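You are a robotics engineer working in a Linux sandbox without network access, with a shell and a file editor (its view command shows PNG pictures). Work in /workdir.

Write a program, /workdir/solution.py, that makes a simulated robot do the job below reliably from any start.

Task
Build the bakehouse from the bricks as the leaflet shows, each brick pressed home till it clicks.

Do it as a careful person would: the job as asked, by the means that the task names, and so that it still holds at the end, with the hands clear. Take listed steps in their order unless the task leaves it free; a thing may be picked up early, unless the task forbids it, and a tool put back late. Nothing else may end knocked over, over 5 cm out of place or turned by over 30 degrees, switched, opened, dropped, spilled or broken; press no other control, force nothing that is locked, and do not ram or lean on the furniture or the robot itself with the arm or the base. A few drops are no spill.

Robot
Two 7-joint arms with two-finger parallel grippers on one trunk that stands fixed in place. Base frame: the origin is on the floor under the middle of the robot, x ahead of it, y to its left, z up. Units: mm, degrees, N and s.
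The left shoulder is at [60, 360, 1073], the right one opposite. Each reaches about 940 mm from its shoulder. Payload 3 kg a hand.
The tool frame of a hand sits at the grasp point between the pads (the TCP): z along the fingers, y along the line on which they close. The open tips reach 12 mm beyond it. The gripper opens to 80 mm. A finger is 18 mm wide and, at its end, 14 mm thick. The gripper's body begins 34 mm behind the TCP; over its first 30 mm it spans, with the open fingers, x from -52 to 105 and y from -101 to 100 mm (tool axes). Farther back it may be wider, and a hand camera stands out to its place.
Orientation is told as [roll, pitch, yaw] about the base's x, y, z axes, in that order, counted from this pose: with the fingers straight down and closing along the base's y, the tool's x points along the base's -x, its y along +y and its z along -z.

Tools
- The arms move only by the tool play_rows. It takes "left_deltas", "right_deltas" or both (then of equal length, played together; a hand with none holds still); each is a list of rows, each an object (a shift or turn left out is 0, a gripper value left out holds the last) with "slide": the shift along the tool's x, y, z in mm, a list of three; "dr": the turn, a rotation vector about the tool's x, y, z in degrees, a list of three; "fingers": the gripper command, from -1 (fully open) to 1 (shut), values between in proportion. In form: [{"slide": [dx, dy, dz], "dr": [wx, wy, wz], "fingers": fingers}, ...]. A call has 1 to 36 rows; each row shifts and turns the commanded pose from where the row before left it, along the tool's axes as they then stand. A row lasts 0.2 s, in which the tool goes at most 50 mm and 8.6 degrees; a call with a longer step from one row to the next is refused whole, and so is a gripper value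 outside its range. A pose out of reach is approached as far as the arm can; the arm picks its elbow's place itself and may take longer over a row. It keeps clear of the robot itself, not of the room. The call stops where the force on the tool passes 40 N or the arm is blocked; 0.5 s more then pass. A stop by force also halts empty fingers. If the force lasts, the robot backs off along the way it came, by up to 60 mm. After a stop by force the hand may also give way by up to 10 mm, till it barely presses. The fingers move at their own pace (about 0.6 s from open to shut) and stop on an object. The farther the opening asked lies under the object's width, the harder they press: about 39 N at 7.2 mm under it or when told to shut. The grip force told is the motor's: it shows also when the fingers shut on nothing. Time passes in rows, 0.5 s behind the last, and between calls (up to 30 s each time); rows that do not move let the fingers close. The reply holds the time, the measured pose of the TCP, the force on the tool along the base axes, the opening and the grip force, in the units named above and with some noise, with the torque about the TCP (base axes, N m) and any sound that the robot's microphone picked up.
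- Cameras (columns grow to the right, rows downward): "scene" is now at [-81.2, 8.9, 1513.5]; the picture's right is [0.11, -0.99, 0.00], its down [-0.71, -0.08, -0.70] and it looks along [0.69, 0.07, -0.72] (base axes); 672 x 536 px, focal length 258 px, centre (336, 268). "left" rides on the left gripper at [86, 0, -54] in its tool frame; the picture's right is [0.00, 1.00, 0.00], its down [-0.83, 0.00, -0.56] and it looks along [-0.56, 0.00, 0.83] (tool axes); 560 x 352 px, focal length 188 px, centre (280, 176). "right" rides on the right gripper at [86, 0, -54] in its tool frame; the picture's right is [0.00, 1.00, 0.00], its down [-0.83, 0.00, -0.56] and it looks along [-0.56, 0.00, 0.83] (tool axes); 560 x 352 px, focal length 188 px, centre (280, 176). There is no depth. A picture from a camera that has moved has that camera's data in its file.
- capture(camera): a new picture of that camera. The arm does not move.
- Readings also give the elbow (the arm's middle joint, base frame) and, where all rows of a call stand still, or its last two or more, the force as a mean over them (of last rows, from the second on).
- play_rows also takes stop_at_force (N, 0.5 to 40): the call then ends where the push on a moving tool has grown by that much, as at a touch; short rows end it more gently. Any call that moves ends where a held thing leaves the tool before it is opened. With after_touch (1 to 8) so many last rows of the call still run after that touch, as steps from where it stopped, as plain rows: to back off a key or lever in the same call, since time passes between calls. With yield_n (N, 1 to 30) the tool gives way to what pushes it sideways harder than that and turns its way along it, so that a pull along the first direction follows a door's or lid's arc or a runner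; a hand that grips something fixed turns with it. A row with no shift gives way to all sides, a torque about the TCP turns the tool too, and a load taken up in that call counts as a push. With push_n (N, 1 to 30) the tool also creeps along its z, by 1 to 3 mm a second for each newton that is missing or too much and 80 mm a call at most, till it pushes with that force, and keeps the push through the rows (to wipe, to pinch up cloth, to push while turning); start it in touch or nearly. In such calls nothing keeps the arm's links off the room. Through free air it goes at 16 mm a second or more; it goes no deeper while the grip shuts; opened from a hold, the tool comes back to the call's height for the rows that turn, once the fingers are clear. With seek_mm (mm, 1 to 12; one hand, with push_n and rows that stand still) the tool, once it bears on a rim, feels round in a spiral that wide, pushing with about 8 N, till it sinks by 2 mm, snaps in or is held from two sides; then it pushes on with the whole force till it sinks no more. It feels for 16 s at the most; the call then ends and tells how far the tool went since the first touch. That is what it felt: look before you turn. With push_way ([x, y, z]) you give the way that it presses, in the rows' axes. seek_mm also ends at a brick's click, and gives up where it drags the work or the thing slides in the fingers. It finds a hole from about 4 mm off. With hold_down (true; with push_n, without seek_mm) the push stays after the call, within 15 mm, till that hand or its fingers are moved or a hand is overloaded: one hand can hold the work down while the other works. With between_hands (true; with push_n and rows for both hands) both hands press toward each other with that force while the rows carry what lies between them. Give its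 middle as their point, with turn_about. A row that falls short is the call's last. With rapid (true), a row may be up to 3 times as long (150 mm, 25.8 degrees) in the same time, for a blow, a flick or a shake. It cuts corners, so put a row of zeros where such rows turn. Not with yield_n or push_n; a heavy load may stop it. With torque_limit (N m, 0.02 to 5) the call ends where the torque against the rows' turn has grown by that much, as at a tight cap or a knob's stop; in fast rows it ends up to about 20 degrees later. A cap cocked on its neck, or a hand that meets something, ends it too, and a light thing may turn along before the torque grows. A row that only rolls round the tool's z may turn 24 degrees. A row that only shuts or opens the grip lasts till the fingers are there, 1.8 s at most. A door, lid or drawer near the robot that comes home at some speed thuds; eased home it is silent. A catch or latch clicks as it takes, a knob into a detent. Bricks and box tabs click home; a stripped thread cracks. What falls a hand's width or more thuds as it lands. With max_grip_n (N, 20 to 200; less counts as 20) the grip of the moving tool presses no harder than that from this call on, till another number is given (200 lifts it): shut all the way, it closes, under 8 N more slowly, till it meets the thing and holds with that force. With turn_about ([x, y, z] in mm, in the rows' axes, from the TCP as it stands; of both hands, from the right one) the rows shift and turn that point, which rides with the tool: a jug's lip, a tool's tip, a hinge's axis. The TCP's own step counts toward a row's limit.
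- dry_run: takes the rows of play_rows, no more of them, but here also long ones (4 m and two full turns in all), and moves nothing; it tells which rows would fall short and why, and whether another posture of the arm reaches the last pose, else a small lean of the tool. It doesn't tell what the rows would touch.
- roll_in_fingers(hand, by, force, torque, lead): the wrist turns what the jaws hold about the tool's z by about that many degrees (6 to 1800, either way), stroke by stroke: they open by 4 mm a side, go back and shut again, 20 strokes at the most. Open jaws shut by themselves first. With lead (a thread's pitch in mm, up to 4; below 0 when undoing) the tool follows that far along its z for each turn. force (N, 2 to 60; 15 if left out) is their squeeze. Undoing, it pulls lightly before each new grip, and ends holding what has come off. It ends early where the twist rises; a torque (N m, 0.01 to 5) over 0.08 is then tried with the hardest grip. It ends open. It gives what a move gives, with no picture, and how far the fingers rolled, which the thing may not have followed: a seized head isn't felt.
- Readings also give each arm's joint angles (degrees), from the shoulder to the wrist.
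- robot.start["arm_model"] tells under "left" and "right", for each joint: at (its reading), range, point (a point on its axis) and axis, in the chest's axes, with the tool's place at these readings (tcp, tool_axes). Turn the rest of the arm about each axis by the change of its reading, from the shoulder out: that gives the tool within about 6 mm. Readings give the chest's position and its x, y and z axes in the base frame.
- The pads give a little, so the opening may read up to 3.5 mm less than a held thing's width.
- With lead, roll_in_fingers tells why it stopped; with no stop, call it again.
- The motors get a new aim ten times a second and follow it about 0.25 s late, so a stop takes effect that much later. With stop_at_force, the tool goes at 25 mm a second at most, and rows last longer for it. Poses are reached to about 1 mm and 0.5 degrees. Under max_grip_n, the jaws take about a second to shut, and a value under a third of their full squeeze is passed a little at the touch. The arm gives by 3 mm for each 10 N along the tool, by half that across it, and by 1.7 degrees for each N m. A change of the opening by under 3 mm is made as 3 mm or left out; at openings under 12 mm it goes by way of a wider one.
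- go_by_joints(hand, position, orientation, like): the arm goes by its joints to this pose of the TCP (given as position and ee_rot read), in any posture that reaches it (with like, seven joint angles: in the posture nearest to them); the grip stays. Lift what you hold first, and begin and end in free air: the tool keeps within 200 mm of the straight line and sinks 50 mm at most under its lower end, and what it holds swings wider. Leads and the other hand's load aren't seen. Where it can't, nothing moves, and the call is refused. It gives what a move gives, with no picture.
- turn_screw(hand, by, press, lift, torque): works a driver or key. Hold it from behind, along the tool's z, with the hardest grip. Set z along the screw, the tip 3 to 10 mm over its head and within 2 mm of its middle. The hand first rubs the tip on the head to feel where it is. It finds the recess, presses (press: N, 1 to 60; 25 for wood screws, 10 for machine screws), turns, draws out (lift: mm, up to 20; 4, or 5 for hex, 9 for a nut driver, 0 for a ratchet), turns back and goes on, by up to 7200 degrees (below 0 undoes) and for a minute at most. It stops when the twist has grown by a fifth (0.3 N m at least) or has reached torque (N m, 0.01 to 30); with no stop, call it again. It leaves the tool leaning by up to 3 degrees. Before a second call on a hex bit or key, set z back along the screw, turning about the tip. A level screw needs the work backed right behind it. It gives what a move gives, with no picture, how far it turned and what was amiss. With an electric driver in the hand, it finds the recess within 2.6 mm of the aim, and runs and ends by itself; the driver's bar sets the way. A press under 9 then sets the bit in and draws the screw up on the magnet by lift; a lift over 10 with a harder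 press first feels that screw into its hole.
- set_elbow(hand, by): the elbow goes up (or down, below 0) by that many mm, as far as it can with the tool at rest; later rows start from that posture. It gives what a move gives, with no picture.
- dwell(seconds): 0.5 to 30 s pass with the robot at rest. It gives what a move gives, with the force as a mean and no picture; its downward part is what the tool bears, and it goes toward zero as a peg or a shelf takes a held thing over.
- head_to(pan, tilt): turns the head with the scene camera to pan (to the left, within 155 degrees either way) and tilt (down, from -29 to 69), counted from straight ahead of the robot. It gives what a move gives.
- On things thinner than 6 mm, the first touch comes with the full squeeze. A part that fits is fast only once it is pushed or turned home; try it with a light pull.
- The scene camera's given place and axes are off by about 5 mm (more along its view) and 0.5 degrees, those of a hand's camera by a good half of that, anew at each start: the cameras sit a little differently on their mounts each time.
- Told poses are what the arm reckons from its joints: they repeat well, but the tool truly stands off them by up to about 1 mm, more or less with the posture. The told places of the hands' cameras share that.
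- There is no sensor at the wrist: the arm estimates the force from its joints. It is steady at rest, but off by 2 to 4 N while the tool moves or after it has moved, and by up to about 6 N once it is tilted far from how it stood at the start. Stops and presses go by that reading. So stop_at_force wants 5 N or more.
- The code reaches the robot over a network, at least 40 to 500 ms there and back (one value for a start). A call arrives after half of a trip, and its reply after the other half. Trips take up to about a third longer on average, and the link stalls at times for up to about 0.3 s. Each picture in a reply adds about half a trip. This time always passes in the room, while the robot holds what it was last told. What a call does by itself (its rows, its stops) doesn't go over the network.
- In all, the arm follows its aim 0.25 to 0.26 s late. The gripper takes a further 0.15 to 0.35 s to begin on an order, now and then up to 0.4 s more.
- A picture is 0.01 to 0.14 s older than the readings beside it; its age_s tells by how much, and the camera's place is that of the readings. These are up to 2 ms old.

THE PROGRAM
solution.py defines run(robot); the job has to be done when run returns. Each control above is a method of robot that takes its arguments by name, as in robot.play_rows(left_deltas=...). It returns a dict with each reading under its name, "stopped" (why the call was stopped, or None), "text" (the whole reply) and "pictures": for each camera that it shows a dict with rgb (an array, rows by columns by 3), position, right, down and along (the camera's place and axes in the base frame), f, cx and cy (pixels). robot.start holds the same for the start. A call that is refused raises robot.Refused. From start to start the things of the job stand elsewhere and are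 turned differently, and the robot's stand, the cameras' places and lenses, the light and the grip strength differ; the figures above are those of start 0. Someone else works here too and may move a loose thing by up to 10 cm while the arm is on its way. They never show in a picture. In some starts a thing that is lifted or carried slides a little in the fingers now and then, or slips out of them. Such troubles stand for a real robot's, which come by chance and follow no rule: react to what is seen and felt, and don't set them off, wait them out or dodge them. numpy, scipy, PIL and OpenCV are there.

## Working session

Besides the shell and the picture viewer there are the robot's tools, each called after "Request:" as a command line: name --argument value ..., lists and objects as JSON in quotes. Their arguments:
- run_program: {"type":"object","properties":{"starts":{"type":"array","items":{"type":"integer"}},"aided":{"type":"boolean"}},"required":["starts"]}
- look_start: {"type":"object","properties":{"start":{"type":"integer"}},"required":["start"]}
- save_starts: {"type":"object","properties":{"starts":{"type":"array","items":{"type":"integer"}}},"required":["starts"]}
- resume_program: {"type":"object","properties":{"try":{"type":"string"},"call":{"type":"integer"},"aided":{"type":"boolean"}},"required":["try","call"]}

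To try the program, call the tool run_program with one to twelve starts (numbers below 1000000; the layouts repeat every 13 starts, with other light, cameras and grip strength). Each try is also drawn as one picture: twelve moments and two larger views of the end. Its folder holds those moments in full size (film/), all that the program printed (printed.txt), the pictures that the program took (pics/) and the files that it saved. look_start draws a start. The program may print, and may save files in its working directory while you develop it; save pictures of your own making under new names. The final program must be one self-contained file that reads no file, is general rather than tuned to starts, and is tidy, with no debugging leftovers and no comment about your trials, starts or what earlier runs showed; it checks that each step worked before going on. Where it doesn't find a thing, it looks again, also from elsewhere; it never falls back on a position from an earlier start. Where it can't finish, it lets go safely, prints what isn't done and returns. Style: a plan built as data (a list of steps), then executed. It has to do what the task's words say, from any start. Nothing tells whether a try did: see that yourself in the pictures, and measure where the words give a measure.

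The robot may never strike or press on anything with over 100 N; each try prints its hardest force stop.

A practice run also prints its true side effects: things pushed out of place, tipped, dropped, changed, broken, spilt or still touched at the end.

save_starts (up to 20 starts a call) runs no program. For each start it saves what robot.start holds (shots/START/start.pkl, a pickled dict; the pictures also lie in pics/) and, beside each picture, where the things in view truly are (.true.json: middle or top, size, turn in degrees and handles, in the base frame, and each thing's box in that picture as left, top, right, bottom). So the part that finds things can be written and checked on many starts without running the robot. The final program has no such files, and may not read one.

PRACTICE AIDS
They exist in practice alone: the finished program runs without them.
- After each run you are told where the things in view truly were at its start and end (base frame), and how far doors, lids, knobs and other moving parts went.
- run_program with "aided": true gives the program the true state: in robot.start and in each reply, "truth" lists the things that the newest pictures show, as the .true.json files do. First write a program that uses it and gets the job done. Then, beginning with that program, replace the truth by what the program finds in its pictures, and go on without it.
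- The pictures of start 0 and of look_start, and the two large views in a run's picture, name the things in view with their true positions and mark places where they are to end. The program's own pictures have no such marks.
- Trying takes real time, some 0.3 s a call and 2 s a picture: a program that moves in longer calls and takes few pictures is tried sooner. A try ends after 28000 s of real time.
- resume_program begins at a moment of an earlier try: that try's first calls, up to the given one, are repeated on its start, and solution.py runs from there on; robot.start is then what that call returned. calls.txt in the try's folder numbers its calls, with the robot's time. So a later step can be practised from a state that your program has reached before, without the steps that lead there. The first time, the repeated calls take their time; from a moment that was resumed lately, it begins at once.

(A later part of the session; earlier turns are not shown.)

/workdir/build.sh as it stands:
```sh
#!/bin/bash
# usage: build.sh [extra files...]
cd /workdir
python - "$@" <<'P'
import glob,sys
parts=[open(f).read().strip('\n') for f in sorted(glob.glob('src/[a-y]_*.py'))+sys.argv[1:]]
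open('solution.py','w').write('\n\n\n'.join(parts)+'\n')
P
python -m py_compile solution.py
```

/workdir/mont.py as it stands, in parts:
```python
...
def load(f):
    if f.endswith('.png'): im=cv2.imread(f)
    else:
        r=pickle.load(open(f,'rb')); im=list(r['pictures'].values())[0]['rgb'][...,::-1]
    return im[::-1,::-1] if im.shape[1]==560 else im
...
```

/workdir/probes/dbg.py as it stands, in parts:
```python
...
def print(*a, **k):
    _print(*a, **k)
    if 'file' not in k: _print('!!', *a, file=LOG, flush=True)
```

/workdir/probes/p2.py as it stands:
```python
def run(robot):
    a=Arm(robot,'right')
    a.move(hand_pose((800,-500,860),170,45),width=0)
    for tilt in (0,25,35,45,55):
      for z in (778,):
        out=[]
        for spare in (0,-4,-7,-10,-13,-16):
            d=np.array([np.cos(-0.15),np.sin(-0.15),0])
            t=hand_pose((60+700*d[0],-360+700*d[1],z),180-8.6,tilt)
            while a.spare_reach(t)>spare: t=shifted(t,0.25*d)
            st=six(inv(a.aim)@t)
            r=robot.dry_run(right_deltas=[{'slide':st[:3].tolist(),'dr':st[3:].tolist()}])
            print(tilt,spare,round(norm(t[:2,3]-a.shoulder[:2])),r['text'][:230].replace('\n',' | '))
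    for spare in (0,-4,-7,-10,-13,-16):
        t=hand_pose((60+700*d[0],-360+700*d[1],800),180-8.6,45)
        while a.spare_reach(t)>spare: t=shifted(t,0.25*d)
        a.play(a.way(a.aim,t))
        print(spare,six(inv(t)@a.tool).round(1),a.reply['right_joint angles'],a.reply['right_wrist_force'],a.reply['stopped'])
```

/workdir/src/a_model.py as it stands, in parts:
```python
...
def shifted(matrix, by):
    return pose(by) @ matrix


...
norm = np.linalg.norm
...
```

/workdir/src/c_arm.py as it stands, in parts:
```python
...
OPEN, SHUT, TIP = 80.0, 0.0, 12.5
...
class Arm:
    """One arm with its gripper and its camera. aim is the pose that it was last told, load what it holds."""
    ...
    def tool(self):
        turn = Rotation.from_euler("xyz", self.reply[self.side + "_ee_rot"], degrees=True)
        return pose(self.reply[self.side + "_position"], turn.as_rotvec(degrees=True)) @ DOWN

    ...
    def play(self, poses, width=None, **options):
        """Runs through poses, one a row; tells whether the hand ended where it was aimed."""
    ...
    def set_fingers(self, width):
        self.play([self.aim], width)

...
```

Request:
resume_program --try "017_start9" --call 226 --aided true

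```text
start 9: the program ran to its end; ended at 575 s after 77 calls; force stops 1, the hardest at 40 N; side effects: bakehouse is still touched; bakehouse is still touched; picture: runs/018_start9/film.png
truly, at the start (base frame, mm): green base plate middle [629.0, -289.0, 745.0], turned -90.0 degrees; orange two-by-two building plate middle [832.0, 298.0, 745.0], turned -47.0 degrees; grey two-by-two brick middle [595.0, -432.0, 752.0], turned -100.0 degrees; grey two-by-two brick middle [778.0, -80.0, 752.0], turned 115.0 degrees; white two-by-six arch brick middle [831.0, 5.0, 752.0], turned 52.0 degrees; white two-by-two brick middle [786.0, -281.0, 752.0], turned -147.0 degrees; white two-by-two brick middle [695.0, 239.0, 752.0], turned 61.0 degrees; brown two-by-eight building plate middle [643.0, 361.0, 745.0], turned 93.0 degrees; red two-by-two brick middle [654.0, -520.0, 752.0], turned 6.0 degrees; red two-by-three sloped brick middle [706.0, -99.0, 752.0], turned 135.0 degrees; red two-by-three sloped brick middle [798.0, -192.0, 752.0], turned 15.0 degrees; black two-by-two brick middle [759.0, -525.0, 752.0], turned -67.0 degrees; brown two-by-two brick middle [748.0, 51.0, 752.0], turned -133.0 degrees; yellow two-by-two sloped brick middle [861.0, -451.0, 752.0], turned -35.0 degrees; white round brick middle [588.0, -52.0, 752.0], turned 157.0 degrees
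truly, at the end (base frame, mm): green base plate middle [641.0, -171.0, 745.0], turned -89.0 degrees; orange two-by-two building plate middle [657.0, -154.0, 752.0], turned 1.0 degrees; grey two-by-two brick middle [657.0, -186.0, 758.0], turned -89.0 degrees; grey two-by-two brick middle [656.0, -122.0, 758.0], turned -179.0 degrees; white two-by-six arch brick middle [657.0, -154.0, 777.0], turned 91.0 degrees; white two-by-two brick middle [657.0, -186.0, 796.0], turned -179.0 degrees; white two-by-two brick middle [656.0, -122.0, 797.0], turned 1.0 degrees; brown two-by-eight building plate middle [643.0, 361.0, 745.0], turned 93.0 degrees; red two-by-two brick middle [654.0, -520.0, 752.0], turned 6.0 degrees; red two-by-three sloped brick middle [705.0, -30.0, 752.0], turned 165.0 degrees; red two-by-three sloped brick middle [798.0, -192.0, 752.0], turned 15.0 degrees; black two-by-two brick middle [759.0, -525.0, 752.0], turned -67.0 degrees; brown two-by-two brick middle [748.0, 51.0, 752.0], turned -133.0 degrees; yellow two-by-two sloped brick middle [861.0, -451.0, 752.0], turned -35.0 degrees; white round brick middle [588.0, -52.0, 752.0], turned 157.0 degrees; brick leaflet middle [1106.0, -190.0, 873.0], turned -82.0 degrees
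 0, 0, 0, 1]
 shut t 525.7 [ 653.1 -188.   799.4] w 30.9 g 37.9 F [-1.1, 1.0, -2.1] [] [([636.0, -172.0, 745.0], -89.0)] [0, 0, 0, 0, 0, 0, 1]
 pushed [] t 530.0 [ 654.2 -187.7  799.1] w 30.9 g 37.8 F [0.0, 0.4, 1.1] [] [([637.0, -172.0, 745.0], -89.0)] [0, 0, 0, 0, 0, 0, 1]
B 32 t 532.2 [ 652.8 -187.4  796.4] w 32.0 g 0.3 F [-0.6, 0.1, -1.5] [] [([636.0, -172.0, 745.0], -89.0)] [0, 0, 0, 0, 0, 0, 1]
B 35.5 t 534.2 [ 652.9 -187.5  796.4] w 35.0 g 0.1 F [-0.3, 0.1, -1.6] [] [([636.0, -172.0, 745.0], -89.0)] [0, 0, 0, 0, 0, 0, 1]
B 41 t 536.1 [ 652.9 -187.5  796.4] w 41.0 g 0.0 F [-0.4, 0.1, -1.7] [] [([636.0, -172.0, 745.0], -89.0)] [0, 0, 0, 0, 0, 0, 1]
 shut t 538.1 [ 652.9 -187.5  796.3] w 31.3 g 37.5 F [-0.4, 0.1, -1.7] [] [([636.0, -172.0, 745.0], -89.0)] [0, 0, 0, 0, 0, 0, 1]
 pushed [] t 542.4 [ 653.8 -187.8  796.7] w 31.3 g 38.5 F [0.0, 0.6, 1.9] [] [([637.0, -172.0, 745.0], -89.0)] [0, 0, 0, 0, 0, 0, 1]
C 20N t 544.4 [ 653.8 -187.8  796.7] w 31.5 g 19.6 F [-0.1, -0.8, 3.8] [] [([637.0, -172.0, 745.0], -89.0)] [0, 0, 0, 0, 0, 0, 1]
C 41 t 546.6 [ 653.7 -187.9  796.6] w 41.3 g 0.1 F [-0.5, -0.2, -1.6] [] [([637.0, -172.0, 745.0], -89.0)] [0, 0, 0, 0, 0, 0, 1]
 shut t 548.6 [ 653.7 -187.9  796.7] w 31.3 g 38.0 F [-0.3, -0.1, -1.7] [] [([637.0, -172.0, 745.0], -89.0)] [0, 0, 0, 0, 0, 0, 1]
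 pushed [] t 552.8 [ 655.2 -187.6  796.4] w 31.3 g 38.3 F [-0.6, -0.7, 3.3] [] [([638.0, -171.0, 745.0], -89.0)] [0, 0, 0, 0, 0, 0, 1]
A 41 t 555.0 [ 655.2 -187.6  796.3] w 41.3 g 0.1 F [-0.5, 0.0, -2.1] [] [([638.0, -172.0, 745.0], -89.0)] [0, 0, 0, 0, 0, 0, 1]
 shut t 557.0 [ 655.2 -187.6  796.4] w 31.3 g 37.6 F [-0.8, -0.1, -1.8] [] [([638.0, -172.0, 745.0], -89.0)] [0, 0, 0, 0, 0, 0, 1]
 pushed [] t 561.3 [ 656.6 -187.2  796.4] w 31.3 g 38.2 F [-0.8, -0.8, 3.4] [] [([640.0, -171.0, 745.0], -89.0)] [0, 0, 0, 0, 0, 0, 1]
D 29.5 t 563.8 [ 656.7 -187.2  796.4] w 31.5 g 20.0 F [-0.7, -0.1, -1.8] [] [([640.0, -171.0, 745.0], -89.0)] [0, 0, 0, 0, 0, 0, 1]
D 33 t 566.1 [ 656.7 -187.2  796.4] w 33.3 g 0.1 F [-0.5, -0.4, -1.9] [] [([640.0, -171.0, 745.0], -89.0)] [0, 0, 0, 0, 0, 0, 1]
D 41 t 567.9 [ 656.7 -187.2  796.5] w 41.3 g 0.0 F [-0.5, -0.2, -2.0] [] [([640.0, -171.0, 745.0], -89.0)] [0, 0, 0, 0, 0, 0, 1]
 shut t 569.8 [ 656.7 -187.2  796.5] w 31.2 g 37.9 F [-0.8, -0.1, -1.9] [] [([640.0, -171.0, 745.0], -89.0)] [0, 0, 0, 0, 0, 0, 1]
 pushed [] t 574.0 [ 658.  -186.7  796.4] w 31.2 g 37.8 F [-0.5, -1.1, 3.4] [] [([641.0, -171.0, 745.0], -89.0)] [0, 0, 0, 0, 0, 0, 1]
```

```bash
cd /workdir; head -22 runs/018_start9/printed.txt | cut -c1-220
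```

```text
start t 486.0 [ 652.3 -188.5  804.9] w 30.7 g 38.3 F [-0.4, 1.6, 2.5] [] [([635.0, -174.0, 745.0], -89.0)] [0, 0, 0, 0, 0, 0, 1]
B 32 t 488.5 [ 651.  -188.9  801.9] w 32.1 g 1.2 F [-1.2, 1.0, -1.4] ['heard: pop, pop'] [([633.0, -173.0, 745.0], -90.0)] [0, 0, 0, 0, 1, 2, 2]
B 35.5 t 490.6 [ 651.1 -188.9  802. ] w 35.0 g 0.1 F [-1.4, 1.3, -1.1] [] [([634.0, -173.0, 745.0], -90.0)] [0, 0, 0, 0, 1, 2, 2]
B 41 t 492.6 [ 651.1 -188.9  801.9] w 41.0 g 0.2 F [-1.3, 1.4, -1.2] [] [([634.0, -173.0, 745.0], -90.0)] [0, 0, 0, 0, 1, 2, 2]
 shut t 494.6 [ 651.1 -188.8  801.9] w 30.9 g 38.1 F [-1.2, 1.3, -1.1] [] [([633.0, -173.0, 745.0], -89.0)] [0, 0, 0, 0, 1, 1, 1]
 pushed ['heard: click'] t 498.9 [ 652.  -188.6  801.7] w 30.9 g 37.6 F [-0.3, 2.0, 1.7] [] [([635.0, -173.0, 745.0], -89.0)] [0, 0, 0, 0, 0, 1, 1]
C 20N t 501.0 [ 651.9 -188.9  801.7] w 31.2 g 19.7 F [-0.6, 2.2, 1.7] [] [([635.0, -173.0, 745.0], -89.0)] [0, 0, 0, 0, 1, 1, 1]
C 41 t 502.7 [ 650.7 -188.6  799. ] w 41.2 g 0.1 F [-0.8, 1.0, -2.0] [] [([635.0, -173.0, 745.0], -89.0)] [0, 0, 0, 0, 1, 1, 1]
 shut t 504.6 [ 650.8 -188.6  799.2] w 30.9 g 38.3 F [-0.9, 0.9, -1.9] [] [([634.0, -173.0, 745.0], -89.0)] [0, 0, 0, 0, 0, 1, 1]
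 pushed [] t 508.9 [ 652.  -188.4  799.1] w 30.9 g 37.5 F [-0.7, 2.5, 3.0] [] [([635.0, -173.0, 745.0], -89.0)] [0, 0, 0, 0, 0, 0, 1]
A 41 t 511.0 [ 651.9 -188.5  799.1] w 41.0 g 0.0 F [-1.1, 1.3, -2.1] [] [([635.0, -173.0, 745.0], -89.0)] [0, 0, 0, 0, 0, 0, 1]
 shut t 513.0 [ 652.  -188.5  799.2] w 30.9 g 37.6 F [-1.2, 1.2, -2.4] [] [([635.0, -173.0, 745.0], -89.0)] [0, 0, 0, 0, 0, 0, 1]
 pushed [] t 517.3 [ 653.2 -188.   799.4] w 30.9 g 38.2 F [-0.8, 1.0, 3.7] [] [([636.0, -172.0, 745.0], -89.0)] [0, 0, 0, 0, 0, 0, 1]
D 29.5 t 519.9 [ 653.1 -188.   799.4] w 31.2 g 20.0 F [-1.1, 1.2, -1.8] [] [([636.0, -172.0, 745.0], -89.0)] [0, 0, 0, 0, 0, 0, 1]
D 33 t 522.0 [ 653.1 -188.   799.4] w 33.1 g 0.2 F [-1.0, 1.0, -2.0] [] [([636.0, -172.0, 745.0], -89.0)] [0, 0, 0, 0, 0, 0, 1]
D 41 t 523.8 [ 653.1 -188.   799.4] w 41.2 g 0.1 F [-1.1, 1.0, -2.0] [] [([636.0, -172.0, 745.0], -89.0)] [0, 0, 0, 0, 0, 0, 1]
 shut t 525.7 [ 653.1 -188.   799.4] w 30.9 g 37.9 F [-1.1, 1.0, -2.1] [] [([636.0, -172.0, 745.0], -89.0)] [0, 0, 0, 0, 0, 0, 1]
 pushed [] t 530.0 [ 654.2 -187.7  799.1] w 30.9 g 37.8 F [0.0, 0.4, 1.1] [] [([637.0, -172.0, 745.0], -89.0)] [0, 0, 0, 0, 0, 0, 1]
B 32 t 532.2 [ 652.8 -187.4  796.4] w 32.0 g 0.3 F [-0.6, 0.1, -1.5] [] [([636.0, -172.0, 745.0], -89.0)] [0, 0, 0, 0, 0, 0, 1]
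B 35.5 t 534.2 [ 652.9 -187.5  796.4] w 35.0 g 0.1 F [-0.3, 0.1, -1.6] [] [([636.0, -172.0, 745.0], -89.0)] [0, 0, 0, 0, 0, 0, 1]
B 41 t 536.1 [ 652.9 -187.5  796.4] w 41.0 g 0.0 F [-0.4, 0.1, -1.7] [] [([636.0, -172.0, 745.0], -89.0)] [0, 0, 0, 0, 0, 0, 1]
 shut t 538.1 [ 652.9 -187.5  796.3] w 31.3 g 37.5 F [-0.4, 0.1, -1.7] [] [([636.0, -172.0, 745.0], -89.0)] [0, 0, 0, 0, 0, 0, 1]
```

```bash
cd /workdir; cat > probes/p4.py <<'E'
np.set_printoptions(precision=2, suppress=True, linewidth=200)
def run(robot):
    arm = Arm(robot, "right")
    def state(tag, pic=True):
        heard = [l for l in arm.reply['text'].splitlines() if 'heard' in l]
        ts = [t for t in robot.capture(camera="right")['truth'] if 'centre' in t and norm(np.subtract(t['centre'][:2], (640, -170))) < 90] if pic else []
        print(tag, arm.tool[:3, 3], arm.reply['right_ee_rot'], 'w', arm.width, 'F', arm.reply['right_wrist_force'], 'T', arm.reply['right_torque'], heard,
              [(t['centre'][:2], t['yaw']) for t in ts if 'base' in t['name']], [t['tilt'] for t in ts])
    def go(d, n=3, **o):
        a = arm.aim
        arm.play([shifted(a, np.multiply(d, min(1, (i + 1) / n))) for i in range(n + 2)], **o)
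        arm.aim = shifted(a, d)
    state('start')
    go((1.3, 0.4, 3.0)); state('relieved')
    arm.set_fingers(41); state('open')
    arm.set_fingers(SHUT); state('shut')
    rad = np.r_[(arm.tool[:3, 3] - arm.shoulder)[:2], 0]; rad /= norm(rad)
    print('radial', rad, arm.reply['right_joint angles'])
    for k in (0, 0.2, 0.35, 0.5):
        d = np.array([0, 0, -1]) - k * rad
        for i in range(3):
            go(5 * d); state(f' k {k} depth {5 * (i + 1)}', False)
        go(-15 * d, 6); state(f' k {k} back')
E
./build.sh probes/p4.py
```

```text
(no output)
```

Request:
resume_program --try "017_start9" --call 226 --aided true

```text
start 9: the program ran to its end; ended at 528 s after 27 calls; force stops 0; side effects: bakehouse is still touched; picture: runs/019_start9/film.png
truly, at the start (base frame, mm): green base plate middle [629.0, -289.0, 745.0], turned -90.0 degrees; orange two-by-two building plate middle [832.0, 298.0, 745.0], turned -47.0 degrees; grey two-by-two brick middle [595.0, -432.0, 752.0], turned -100.0 degrees; grey two-by-two brick middle [778.0, -80.0, 752.0], turned 115.0 degrees; white two-by-six arch brick middle [831.0, 5.0, 752.0], turned 52.0 degrees; white two-by-two brick middle [786.0, -281.0, 752.0], turned -147.0 degrees; white two-by-two brick middle [695.0, 239.0, 752.0], turned 61.0 degrees; brown two-by-eight building plate middle [643.0, 361.0, 745.0], turned 93.0 degrees; red two-by-two brick middle [654.0, -520.0, 752.0], turned 6.0 degrees; red two-by-three sloped brick middle [706.0, -99.0, 752.0], turned 135.0 degrees; red two-by-three sloped brick middle [798.0, -192.0, 752.0], turned 15.0 degrees; black two-by-two brick middle [759.0, -525.0, 752.0], turned -67.0 degrees; brown two-by-two brick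 middle [748.0, 51.0, 752.0], turned -133.0 degrees; yellow two-by-two sloped brick middle [861.0, -451.0, 752.0], turned -35.0 degrees; white round brick middle [588.0, -52.0, 752.0], turned 157.0 degrees
truly, at the end (base frame, mm): green base plate middle [635.0, -174.0, 745.0], turned -89.0 degrees; orange two-by-two building plate middle [650.0, -157.0, 752.0], turned 1.0 degrees; grey two-by-two brick middle [651.0, -189.0, 758.0], turned -89.0 degrees; grey two-by-two brick middle [650.0, -125.0, 758.0], turned -179.0 degrees; white two-by-six arch brick middle [651.0, -157.0, 777.0], turned 91.0 degrees; white two-by-two brick middle [651.0, -189.0, 797.0], turned -179.0 degrees; white two-by-two brick middle [650.0, -125.0, 797.0], turned 1.0 degrees; brown two-by-eight building plate middle [643.0, 361.0, 745.0], turned 93.0 degrees; red two-by-two brick middle [654.0, -520.0, 752.0], turned 6.0 degrees; red two-by-three sloped brick middle [705.0, -30.0, 752.0], turned 165.0 degrees; red two-by-three sloped brick middle [798.0, -192.0, 752.0], turned 15.0 degrees; black two-by-two brick middle [759.0, -525.0, 752.0], turned -67.0 degrees; brown two-by-two brick middle [748.0, 51.0, 752.0], turned -133.0 degrees; yellow two-by-two sloped brick middle [861.0, -451.0, 752.0], turned -35.0 degrees; white round brick middle [588.0, -52.0, 752.0], turned 157.0 degrees; brick leaflet middle [1106.0, -190.0, 873.0], turned -82.0 degrees
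lieved [ 651.7 -188.7  804.8] [0.3, 0.0, 91.4] w 30.7 F [-1.2, 1.8, -0.7] T [-0.26, 0.04, -0.08] [] [([634.0, -174.0], -89.0)] [0, 0, 0, 0, 0, 0, 1]
open [ 651.7 -188.7  804.8] [0.3, 0.0, 91.4] w 40.7 F [-0.3, 2.1, -0.4] T [-0.11, 0.07, -0.07] [] [([638.0, -173.0], -89.0)] [0, 0, 0, 0, 1, 1, 1]
shut [ 651.8 -188.7  804.9] [0.3, 0.0, 91.4] w 30.7 F [-0.2, 2.0, -0.4] T [-0.13, 0.09, -0.13] [] [([634.0, -173.0], -89.0)] [0, 0, 0, 0, 1, 1, 1]
radial [0.96 0.28 0.  ] [14.2, 34.7, 1.9, 111.7, -1.8, 34.0, -74.1]
 k 0 depth 5 [ 652.2 -188.4  804.9] [0.2, 0.0, 91.4] w 30.7 F [-3.0, 1.1, 9.2] T [-0.13, 0.18, -0.12] [] [] []
 k 0 depth 10 [ 652.4 -188.3  804.9] [0.2, -0.1, 91.4] w 30.7 F [-5.7, -0.1, 19.3] T [-0.18, 0.28, -0.08] [] [] []
 k 0 depth 15 [ 653.2 -188.3  804.8] [0.1, -0.1, 91.4] w 30.7 F [-8.8, 0.5, 28.9] T [-0.2, 0.37, -0.12] [] [] []
 k 0 back [ 652.2 -188.6  804.9] [0.2, 0.0, 91.4] w 30.7 F [-0.4, 2.2, -0.3] T [-0.18, 0.04, -0.12] [] [([635.0, -173.0], -89.0)] [0, 0, 0, 0, 1, 1, 1]
 k 0.2 depth 5 [ 652.3 -188.6  804.8] [0.1, 0.0, 91.4] w 30.7 F [-2.0, 1.0, 8.9] T [-0.21, 0.1, -0.16] [] [] []
 k 0.2 depth 10 [ 652.3 -188.6  804.7] [0.0, -0.1, 91.4] w 30.7 F [-3.0, 1.9, 17.8] T [-0.25, 0.23, -0.18] [] [] []
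 k 0.2 depth 15 [ 652.3 -188.6  804.7] [0.0, -0.1, 91.4] w 30.7 F [-4.4, 0.7, 27.5] T [-0.26, 0.34, -0.18] [] [] []
 k 0.2 back [ 652.6 -188.9  804.8] [0.2, 0.0, 91.4] w 30.7 F [-0.2, 1.7, -0.6] T [-0.17, 0.02, -0.17] [] [([635.0, -174.0], -89.0)] [0, 0, 0, 0, 1, 1, 1]
 k 0.35 depth 5 [ 652.4 -188.7  804.7] [0.0, -0.1, 91.4] w 30.7 F [1.5, 2.8, 7.8] T [-0.15, 0.09, -0.19] [] [] []
 k 0.35 depth 10 [ 652.1 -188.8  804.7] [-0.3, -0.1, 91.4] w 30.7 F [3.0, 2.1, 16.1] T [-0.22, 0.15, -0.19] [] [] []
 k 0.35 depth 15 [ 652.1 -188.8  804.6] [-0.3, -0.1, 91.4] w 30.7 F [1.6, 1.1, 25.7] T [-0.23, 0.24, -0.18] [] [] []
 k 0.35 back [ 651.9 -188.6  804.9] [0.2, 0.0, 91.4] w 30.7 F [-0.4, 2.5, -0.1] T [-0.15, 0.05, -0.16] [] [([634.0, -174.0], -89.0)] [0, 0, 0, 0, 1, 1, 1]
 k 0.5 depth 5 [ 651.7 -188.8  804.7] [-0.1, -0.1, 91.4] w 30.7 F [1.0, 2.8, 7.9] T [-0.15, 0.06, -0.21] [] [] []
 k 0.5 depth 10 [ 651.2 -189.2  804.6] [-0.3, -0.1, 91.4] w 30.7 F [3.2, 2.5, 16.8] T [-0.2, 0.13, -0.23] [] [] []
 k 0.5 depth 15 [ 650.8 -189.2  804.6] [-0.6, -0.1, 91.3] w 30.7 F [7.4, 3.5, 26.5] T [-0.24, 0.24, -0.25] [] [] []
 k 0.5 back [ 652.2 -188.7  804.7] [0.0, -0.1, 91.4] w 30.7 F [0.3, 1.6, 1.3] T [-0.09, 0.0, -0.15] [] [([635.0, -174.0], -89.0)] [0, 0, 0, 0, 0, 0, 1]
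```

```bash
cd /workdir; cat runs/019_start9/printed.txt | cut -c1-220
```

```text
start [ 652.3 -188.7  804.6] [0.3, 0.0, 91.4] w 30.7 F [-0.4, 1.6, 2.5] T [-0.26, -0.03, -0.06] [] [([635.0, -174.0], -89.0)] [0, 0, 0, 0, 0, 0, 1]
relieved [ 651.7 -188.7  804.8] [0.3, 0.0, 91.4] w 30.7 F [-1.2, 1.8, -0.7] T [-0.26, 0.04, -0.08] [] [([634.0, -174.0], -89.0)] [0, 0, 0, 0, 0, 0, 1]
open [ 651.7 -188.7  804.8] [0.3, 0.0, 91.4] w 40.7 F [-0.3, 2.1, -0.4] T [-0.11, 0.07, -0.07] [] [([638.0, -173.0], -89.0)] [0, 0, 0, 0, 1, 1, 1]
shut [ 651.8 -188.7  804.9] [0.3, 0.0, 91.4] w 30.7 F [-0.2, 2.0, -0.4] T [-0.13, 0.09, -0.13] [] [([634.0, -173.0], -89.0)] [0, 0, 0, 0, 1, 1, 1]
radial [0.96 0.28 0.  ] [14.2, 34.7, 1.9, 111.7, -1.8, 34.0, -74.1]
 k 0 depth 5 [ 652.2 -188.4  804.9] [0.2, 0.0, 91.4] w 30.7 F [-3.0, 1.1, 9.2] T [-0.13, 0.18, -0.12] [] [] []
 k 0 depth 10 [ 652.4 -188.3  804.9] [0.2, -0.1, 91.4] w 30.7 F [-5.7, -0.1, 19.3] T [-0.18, 0.28, -0.08] [] [] []
 k 0 depth 15 [ 653.2 -188.3  804.8] [0.1, -0.1, 91.4] w 30.7 F [-8.8, 0.5, 28.9] T [-0.2, 0.37, -0.12] [] [] []
 k 0 back [ 652.2 -188.6  804.9] [0.2, 0.0, 91.4] w 30.7 F [-0.4, 2.2, -0.3] T [-0.18, 0.04, -0.12] [] [([635.0, -173.0], -89.0)] [0, 0, 0, 0, 1, 1, 1]
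 k 0.2 depth 5 [ 652.3 -188.6  804.8] [0.1, 0.0, 91.4] w 30.7 F [-2.0, 1.0, 8.9] T [-0.21, 0.1, -0.16] [] [] []
 k 0.2 depth 10 [ 652.3 -188.6  804.7] [0.0, -0.1, 91.4] w 30.7 F [-3.0, 1.9, 17.8] T [-0.25, 0.23, -0.18] [] [] []
 k 0.2 depth 15 [ 652.3 -188.6  804.7] [0.0, -0.1, 91.4] w 30.7 F [-4.4, 0.7, 27.5] T [-0.26, 0.34, -0.18] [] [] []
 k 0.2 back [ 652.6 -188.9  804.8] [0.2, 0.0, 91.4] w 30.7 F [-0.2, 1.7, -0.6] T [-0.17, 0.02, -0.17] [] [([635.0, -174.0], -89.0)] [0, 0, 0, 0, 1, 1, 1]
 k 0.35 depth 5 [ 652.4 -188.7  804.7] [0.0, -0.1, 91.4] w 30.7 F [1.5, 2.8, 7.8] T [-0.15, 0.09, -0.19] [] [] []
 k 0.35 depth 10 [ 652.1 -188.8  804.7] [-0.3, -0.1, 91.4] w 30.7 F [3.0, 2.1, 16.1] T [-0.22, 0.15, -0.19] [] [] []
 k 0.35 depth 15 [ 652.1 -188.8  804.6] [-0.3, -0.1, 91.4] w 30.7 F [1.6, 1.1, 25.7] T [-0.23, 0.24, -0.18] [] [] []
 k 0.35 back [ 651.9 -188.6  804.9] [0.2, 0.0, 91.4] w 30.7 F [-0.4, 2.5, -0.1] T [-0.15, 0.05, -0.16] [] [([634.0, -174.0], -89.0)] [0, 0, 0, 0, 1, 1, 1]
 k 0.5 depth 5 [ 651.7 -188.8  804.7] [-0.1, -0.1, 91.4] w 30.7 F [1.0, 2.8, 7.9] T [-0.15, 0.06, -0.21] [] [] []
 k 0.5 depth 10 [ 651.2 -189.2  804.6] [-0.3, -0.1, 91.4] w 30.7 F [3.2, 2.5, 16.8] T [-0.2, 0.13, -0.23] [] [] []
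 k 0.5 depth 15 [ 650.8 -189.2  804.6] [-0.6, -0.1, 91.3] w 30.7 F [7.4, 3.5, 26.5] T [-0.24, 0.24, -0.25] [] [] []
 k 0.5 back [ 652.2 -188.7  804.7] [0.0, -0.1, 91.4] w 30.7 F [0.3, 1.6, 1.3] T [-0.09, 0.0, -0.15] [] [([635.0, -174.0], -89.0)] [0, 0, 0, 0, 0, 0, 1]
```

```bash
cd /workdir; python - <<'E'
s=open('probes/p4.py').read()
s=s[:s.index("    state('start')")]
open('probes/p4h.py','w').write(s)
E
(cat probes/p4h.py; cat <<'E'
    go((1.3, 0.4, 3.0)); state('relieved', False)
    arm.play([arm.aim], SHUT, max_grip_n=20); state('20N')
    arm.set_fingers(41); state('open')
E
) > probes/p4.py; ./build.sh probes/p4.py
```

```text
(no output)
```

Request:
resume_program --try "017_start9" --call 226 --aided true

```text
start 9: the program ran to its end; ended at 492 s after 5 calls; force stops 0; side effects: none; picture: runs/020_start9/film.png
truly, at the start (base frame, mm): green base plate middle [629.0, -289.0, 745.0], turned -90.0 degrees; orange two-by-two building plate middle [832.0, 298.0, 745.0], turned -47.0 degrees; grey two-by-two brick middle [595.0, -432.0, 752.0], turned -100.0 degrees; grey two-by-two brick middle [778.0, -80.0, 752.0], turned 115.0 degrees; white two-by-six arch brick middle [831.0, 5.0, 752.0], turned 52.0 degrees; white two-by-two brick middle [786.0, -281.0, 752.0], turned -147.0 degrees; white two-by-two brick middle [695.0, 239.0, 752.0], turned 61.0 degrees; brown two-by-eight building plate middle [643.0, 361.0, 745.0], turned 93.0 degrees; red two-by-two brick middle [654.0, -520.0, 752.0], turned 6.0 degrees; red two-by-three sloped brick middle [706.0, -99.0, 752.0], turned 135.0 degrees; red two-by-three sloped brick middle [798.0, -192.0, 752.0], turned 15.0 degrees; black two-by-two brick middle [759.0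, -525.0, 752.0], turned -67.0 degrees; brown two-by-two brick middle [748.0, 51.0, 752.0], turned -133.0 degrees; yellow two-by-two sloped brick middle [861.0, -451.0, 752.0], turned -35.0 degrees; white round brick middle [588.0, -52.0, 752.0], turned 157.0 degrees
truly, at the end (base frame, mm): green base plate middle [634.0, -174.0, 745.0], turned -89.0 degrees; orange two-by-two building plate middle [650.0, -157.0, 752.0], turned 1.0 degrees; grey two-by-two brick middle [651.0, -189.0, 758.0], turned -89.0 degrees; grey two-by-two brick middle [649.0, -125.0, 758.0], turned -179.0 degrees; white two-by-six arch brick middle [650.0, -157.0, 777.0], turned 91.0 degrees; white two-by-two brick middle [651.0, -189.0, 797.0], turned -179.0 degrees; white two-by-two brick middle [650.0, -125.0, 797.0], turned 1.0 degrees; brown two-by-eight building plate middle [643.0, 361.0, 745.0], turned 93.0 degrees; red two-by-two brick middle [654.0, -520.0, 752.0], turned 6.0 degrees; red two-by-three sloped brick middle [705.0, -30.0, 752.0], turned 165.0 degrees; red two-by-three sloped brick middle [798.0, -192.0, 752.0], turned 15.0 degrees; black two-by-two brick middle [759.0, -525.0, 752.0], turned -67.0 degrees; brown two-by-two brick middle [748.0, 51.0, 752.0], turned -133.0 degrees; yellow two-by-two sloped brick middle [861.0, -451.0, 752.0], turned -35.0 degrees; white round brick middle [588.0, -52.0, 752.0], turned 157.0 degrees; brick leaflet middle [1106.0, -190.0, 873.0], turned -82.0 degrees
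relieved [ 651.7 -188.7  804.8] [0.3, 0.0, 91.4] w 30.7 F [-1.2, 1.6, -0.8] T [-0.19, 0.01, -0.06] [] [] []
20N [ 651.7 -188.7  804.8] [0.3, 0.0, 91.4] w 30.9 F [-1.0, 1.5, -1.0] T [-0.19, 0.03, -0.06] [] [([634.0, -174.0], -89.0)] [0, 0, 0, 0, 0, 0, 1]
open [ 651.7 -188.7  804.9] [0.3, 0.0, 91.4] w 41.0 F [-1.0, 1.7, -1.1] T [-0.2, 0.0, -0.06] [] [([634.0, -174.0], -89.0)] [0, 0, 0, 0, 0, 0, 1]
```

```bash
cd /workdir; (cat probes/p4h.py; cat <<'E'
    go((1.3, 0.4, 3.0)); state('relieved', False)
    arm.set_fingers(32); state('32')
    arm.set_fingers(41); state('open')
E
) > probes/p4.py; ./build.sh probes/p4.py
```

```text
(no output)
```

Request:
resume_program --try "017_start9" --call 226 --aided true

```text
start 9: the program ran to its end; ended at 492 s after 5 calls; force stops 0; side effects: none; picture: runs/021_start9/film.png
truly, at the start (base frame, mm): green base plate middle [629.0, -289.0, 745.0], turned -90.0 degrees; orange two-by-two building plate middle [832.0, 298.0, 745.0], turned -47.0 degrees; grey two-by-two brick middle [595.0, -432.0, 752.0], turned -100.0 degrees; grey two-by-two brick middle [778.0, -80.0, 752.0], turned 115.0 degrees; white two-by-six arch brick middle [831.0, 5.0, 752.0], turned 52.0 degrees; white two-by-two brick middle [786.0, -281.0, 752.0], turned -147.0 degrees; white two-by-two brick middle [695.0, 239.0, 752.0], turned 61.0 degrees; brown two-by-eight building plate middle [643.0, 361.0, 745.0], turned 93.0 degrees; red two-by-two brick middle [654.0, -520.0, 752.0], turned 6.0 degrees; red two-by-three sloped brick middle [706.0, -99.0, 752.0], turned 135.0 degrees; red two-by-three sloped brick middle [798.0, -192.0, 752.0], turned 15.0 degrees; black two-by-two brick middle [759.0, -525.0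, 752.0], turned -67.0 degrees; brown two-by-two brick middle [748.0, 51.0, 752.0], turned -133.0 degrees; yellow two-by-two sloped brick middle [861.0, -451.0, 752.0], turned -35.0 degrees; white round brick middle [588.0, -52.0, 752.0], turned 157.0 degrees
truly, at the end (base frame, mm): green base plate middle [635.0, -173.0, 745.0], turned -89.0 degrees; orange two-by-two building plate middle [651.0, -157.0, 752.0], turned 1.0 degrees; grey two-by-two brick middle [651.0, -189.0, 758.0], turned -89.0 degrees; grey two-by-two brick middle [650.0, -125.0, 758.0], turned -179.0 degrees; white two-by-six arch brick middle [651.0, -157.0, 777.0], turned 91.0 degrees; white two-by-two brick middle [651.0, -189.0, 797.0], turned -179.0 degrees; white two-by-two brick middle [651.0, -125.0, 797.0], turned 1.0 degrees; brown two-by-eight building plate middle [643.0, 361.0, 745.0], turned 93.0 degrees; red two-by-two brick middle [654.0, -520.0, 752.0], turned 6.0 degrees; red two-by-three sloped brick middle [705.0, -30.0, 752.0], turned 165.0 degrees; red two-by-three sloped brick middle [798.0, -192.0, 752.0], turned 15.0 degrees; black two-by-two brick middle [759.0, -525.0, 752.0], turned -67.0 degrees; brown two-by-two brick middle [748.0, 51.0, 752.0], turned -133.0 degrees; yellow two-by-two sloped brick middle [861.0, -451.0, 752.0], turned -35.0 degrees; white round brick middle [588.0, -52.0, 752.0], turned 157.0 degrees; brick leaflet middle [1106.0, -190.0, 873.0], turned -82.0 degrees
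relieved [ 651.7 -188.7  804.8] [0.3, 0.0, 91.4] w 30.7 F [-1.0, 1.6, -0.9] T [-0.19, -0.01, -0.06] [] [] []
32 [ 652.  -188.6  805. ] [0.2, 0.0, 91.4] w 31.9 F [-0.6, 1.8, -0.9] T [-0.21, 0.07, 0.02] [] [([635.0, -173.0], -89.0)] [0, 0, 0, 0, 1, 1, 1]
open [ 652.1 -188.6  805. ] [0.2, 0.0, 91.4] w 40.8 F [-0.6, 2.0, -1.0] T [-0.22, 0.06, 0.03] [] [([635.0, -173.0], -89.0)] [0, 0, 0, 0, 1, 1, 1]
```

```bash
cd /workdir; cat runs/02[01]_start9/printed.txt | cut -c1-220
```

```text
relieved [ 651.7 -188.7  804.8] [0.3, 0.0, 91.4] w 30.7 F [-1.2, 1.6, -0.8] T [-0.19, 0.01, -0.06] [] [] []
20N [ 651.7 -188.7  804.8] [0.3, 0.0, 91.4] w 30.9 F [-1.0, 1.5, -1.0] T [-0.19, 0.03, -0.06] [] [([634.0, -174.0], -89.0)] [0, 0, 0, 0, 0, 0, 1]
open [ 651.7 -188.7  804.9] [0.3, 0.0, 91.4] w 41.0 F [-1.0, 1.7, -1.1] T [-0.2, 0.0, -0.06] [] [([634.0, -174.0], -89.0)] [0, 0, 0, 0, 0, 0, 1]
relieved [ 651.7 -188.7  804.8] [0.3, 0.0, 91.4] w 30.7 F [-1.0, 1.6, -0.9] T [-0.19, -0.01, -0.06] [] [] []
32 [ 652.  -188.6  805. ] [0.2, 0.0, 91.4] w 31.9 F [-0.6, 1.8, -0.9] T [-0.21, 0.07, 0.02] [] [([635.0, -173.0], -89.0)] [0, 0, 0, 0, 1, 1, 1]
open [ 652.1 -188.6  805. ] [0.2, 0.0, 91.4] w 40.8 F [-0.6, 2.0, -1.0] T [-0.22, 0.06, 0.03] [] [([635.0, -173.0], -89.0)] [0, 0, 0, 0, 1, 1, 1]
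```

```bash
cd /workdir; awk '/PERFORM Carry left orange/{f++} f==1' runs/017_start9/log.txt | cut -c1-200 | head -12; grep MAP runs/017_start9/log.txt | cut -c1-100; grep "mount" runs/017_start9/log.txt;  python - <<'E'
import pickle,numpy as np
s=pickle.load(open('shots/9/start.pkl','rb'))
print([k for k in s.keys()])
print(s['text'][:1500])
E
```

```text
PERFORM Carry left orange plate [831.48 299.44 -47.13] tilt 0 step
   play l 9 {'stop_at_force': 7} t 184.1 at [832.1 298.3 757. ] off [-0.32  1.26 -0.82 -0.4  -0.    0.17] F [-1.4, 3.9, -1.0] w 40.0  []
   play l 1 {} t 185.6 at [832.2 298.3 757.1] off [-0.25  1.33 -0.92 -0.4  -0.    0.17] F [-1.4, 3.9, -1.0] w 30.4  []
   play l 1 {} t 186.7 at [831.9 298.3 758.6] off [-0.47  1.12 32.58 -0.4  -0.    0.17] F [-0.9, 2.7, 0.7] w 24.4 stopped in row 1 (left hand): the force on the tool passed its limit a []
!! Step 2: the fingers don't hold the orange plate.
   play l 1 {} t 191.7 at [831.1 299.1 787.4] off [-0.27 -0.01 -0.31 -0.    0.4   0.17] F [0.1, -0.4, -0.6] w 32.5  []
  look v025 left at [791.7 302.5 916.2] 176 cam-tcp [-0.23  0.02 -0.27] cpu 26 J [-2, 34, 4, 108, -18, 3, -166]
  look v026 left at [828.7 298.4 812.1] -138 cam-tcp [-0.21  0.22 -0.33] cpu 27 J [6, 60, -2, 62, 1, 57, -134]
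  examine orange plate -> orange plate [828.97 299.13 740.24   0.     0.   -47.68] 0.29 | orange two-by-two building [829.0, 298.0, 745.0] -48.0
MAP 741.1760908844078 [('orange plate', [830.0, 298.0], 1.0), ('red slope', [798.0, -193.0], 1.0), (
  mount [-0.23  0.55  1.51  0.14 -0.01 -0.03] target [694.25 239.4  740.79   0.     0.   -28.57] discord 1.24 7
  mount [-0.44  0.48  6.53  0.18 -0.21 -0.19] target [ 786.47 -280.95  741.56    0.      0.     32.94] discord 1.17 6
['stopped', 'text', 't', 'left_position', 'left_ee_rot', 'left_wrist_force', 'left_torque', 'left_width', 'left_finger_force', 'left_joint angles', 'left_elbow', 'right_position', 'right_ee_rot', 'right_wrist_force', 'right_torque', 'right_width', 'right_finger_force', 'right_joint angles', 'right_elbow', 'chest position', 'chest axes', 'head pan, tilt', 'pictures', 'arm_model']
t: 0.0
left_position: [511.9, 153.9, 1047.8]
left_ee_rot: [0.0, 0.0, 0.0]
left_wrist_force: [0.0, 0.0, 0.0]
left_torque: [0.0, 0.0, 0.0]
left_width: 80.0
left_finger_force: 0.1
left_joint angles: [19.2, -7.2, 5.2, 130.4, 0.7, 56.8, 24.0]
left_elbow: [96.8, 339.0, 1396.9]
right_position: [437.4, -269.5, 1051.3]
right_ee_rot: [0.1, -0.1, -0.2]
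right_wrist_force: [0.0, 0.0, 0.0]
right_torque: [0.0, 0.0, 0.0]
right_width: 80.0
right_finger_force: 0.1
right_joint angles: [7.5, -27.0, 5.7, 149.0, 3.2, 57.9, 11.1]
right_elbow: [-10.8, -361.0, 1392.0]
chest position: [0.1, -0.2, 1073.0]
chest axes: [[1.0, 0.0, 0.0], [0.0, 1.0, 0.0], [0.0, 0.0, 1.0]]
head pan, tilt: [-1.7, 44.4]
```

```bash
cd /workdir; grep -h "stopped" runs/01[4-7]*/log.txt | cut -c1-260; grep -n "18[4-9]\.\|191" runs/017_start9/calls.txt | head; python - <<'E'
from dev import *
for n in (24,25,26,27):
    d=pickle.load(open(f'runs/017_start9/v{n:03d}.pkl','rb'))
    print(n,[(t['centre'],t['yaw'],t['tilt']) for t in d['truth'] if 'orange' in t['name']], d['load'] and d['load'][0])
E
awk '/PERFORM Carry left orange/{f++} f==2' runs/017_start9/log.txt | cut -c1-200 | head -16
```

```text
   play r 9 {'stop_at_force': 7} t 155.7 at [ 628.9 -288.   763.5] off [-0.55  0.42 -7.08  0.    0.3  -0.22] F [0.4, 1.5, 1.6] w 56.0 stopped in row 8 (right hand): the force on the tool changed by as much as was asked; the commanded pose now lies on the row's
   play r 9 {'stop_at_force': 7} t 139.9 at [ 630.6 -289.2  763.2] off [-0.04 -1.23 -6.19  0.3  -0.3   0.08] F [1.1, 0.1, 1.4] w 55.8 stopped in row 7 (right hand): the force on the tool changed by as much as was asked; the commanded pose now lies on the row's
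   play l 10 {'stop_at_force': 7} t 221.1 at [831.7 299.5 762.8] off [-0.7   0.14 -8.01  0.06  0.04  0.03] F [1.1, -0.1, -0.1] w 30.7 stopped in row 9 (left hand): the force on the tool changed by as much as was asked; the commanded pose now lies on the row's 
   play r 9 {'stop_at_force': 7} t 150.0 at [ 628.4 -288.   763.4] off [ 0.2   1.44 -6.12 -0.1  -0.3   0.39] F [-0.5, 1.4, 1.5] w 56.0 stopped in row 8 (right hand): the force on the tool changed by as muc []
   play l 1 {} t 186.7 at [831.9 298.3 758.6] off [-0.47  1.12 32.58 -0.4  -0.    0.17] F [-0.9, 2.7, 0.7] w 24.4 stopped in row 1 (left hand): the force on the tool passed its limit a []
71:71 184.1 s play_rows
72:72 185.6 s play_rows
73:73 186.7 s play_rows
74:74 187.9 s play_rows
75:75 189.7 s play_rows
76:76 191.7 s play_rows
191:191 418.3 s play_rows
562:562 1186.7 s play_rows
563:563 1187.9 s play_rows
564:564 1188.2 s capture
24 [([832.0, 298.0, 745.0], -47.0, 0)] None
25 [([829.0, 298.0, 745.0], -48.0, 0)] None
26 [([829.0, 298.0, 745.0], -48.0, 0)] None
27 [([829.0, 298.0, 780.0], -48.0, 0)] orange plate
PERFORM Carry left orange plate [828.97 299.13 -47.68] tilt 0 step
   play l 9 {'stop_at_force': 7} t 208.5 at [829.8 299.  756.8] off [ 0.53  0.65 -0.62  0.1   0.1  -0.08] F [-1.0, 1.1, 0.7] w 40.0  []
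   play l 1 {} t 210.0 at [829.8 298.9 756.8] off [ 0.46  0.72 -0.62  0.1   0.1  -0.08] F [-1.0, 1.1, 0.8] w 30.4  []
  look v027 left at [828.7 299.2 791.2] -138 cam-tcp [-0.09  0.51 -0.04] cpu 28 J [5, 63, -1, 61, 1, 56, -133]
  load [  1.26   0.1  -16.67  -0.11  -0.16   0.24] 0.48
  look v028 left at [ 647.  -154.1  795.8] -90 cam-tcp [-0.16  0.44 -0.17] cpu 28 J [45, 65, -7, 56, 7, 59, -51]
  measure green base plate [ 630.03 -170.88  740.23    0.19    0.34  -88.91] 0.33
  load [  0.62   0.14 -16.2    0.12  -0.17   0.31] 0.47
  seat base [ 630.03 -170.88  740.23    0.19    0.34  -88.91] part rel [-0.53  1.22 32.73] pos [-16.53  17.22  39.13]
   play l 8 {'stop_at_force': 7} t 220.9 at [ 646.  -154.4  769.8] off [-0.22  0.34  0.6  -0.31  0.09 -0.12] F [-0.1, -0.3, -0.1] w 30.4  []
  look v029 left at [ 646.  -154.4  769.8] -89 cam-tcp [-0.16  0.25 -0.35] cpu 29 J [45, 69, -7, 54, 7, 58, -50]
  measure green base plate [ 630.21 -171.18  740.08    0.12    0.34  -88.91] 0.36
  load [  0.63   0.17 -16.19   0.16  -0.21   0.5 ] 0.43
  seat base [ 630.21 -171.18  740.08    0.12    0.34  -88.91] part rel [-0.32  0.1   6.73] pos [-16.32  16.1   13.13]
  settled [ 0.1   0.01 -0.37 -0.03  0.24 -0.03]
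   play l 6 {'push_n': 16} t 232.8 at [ 647.  -155.7  763.2] off [-1.42  1.12  6.13 -0.13 -0.4   0.18] F [-3.7, 4.4, 14.4] w 30.4  ['heard: click']
```

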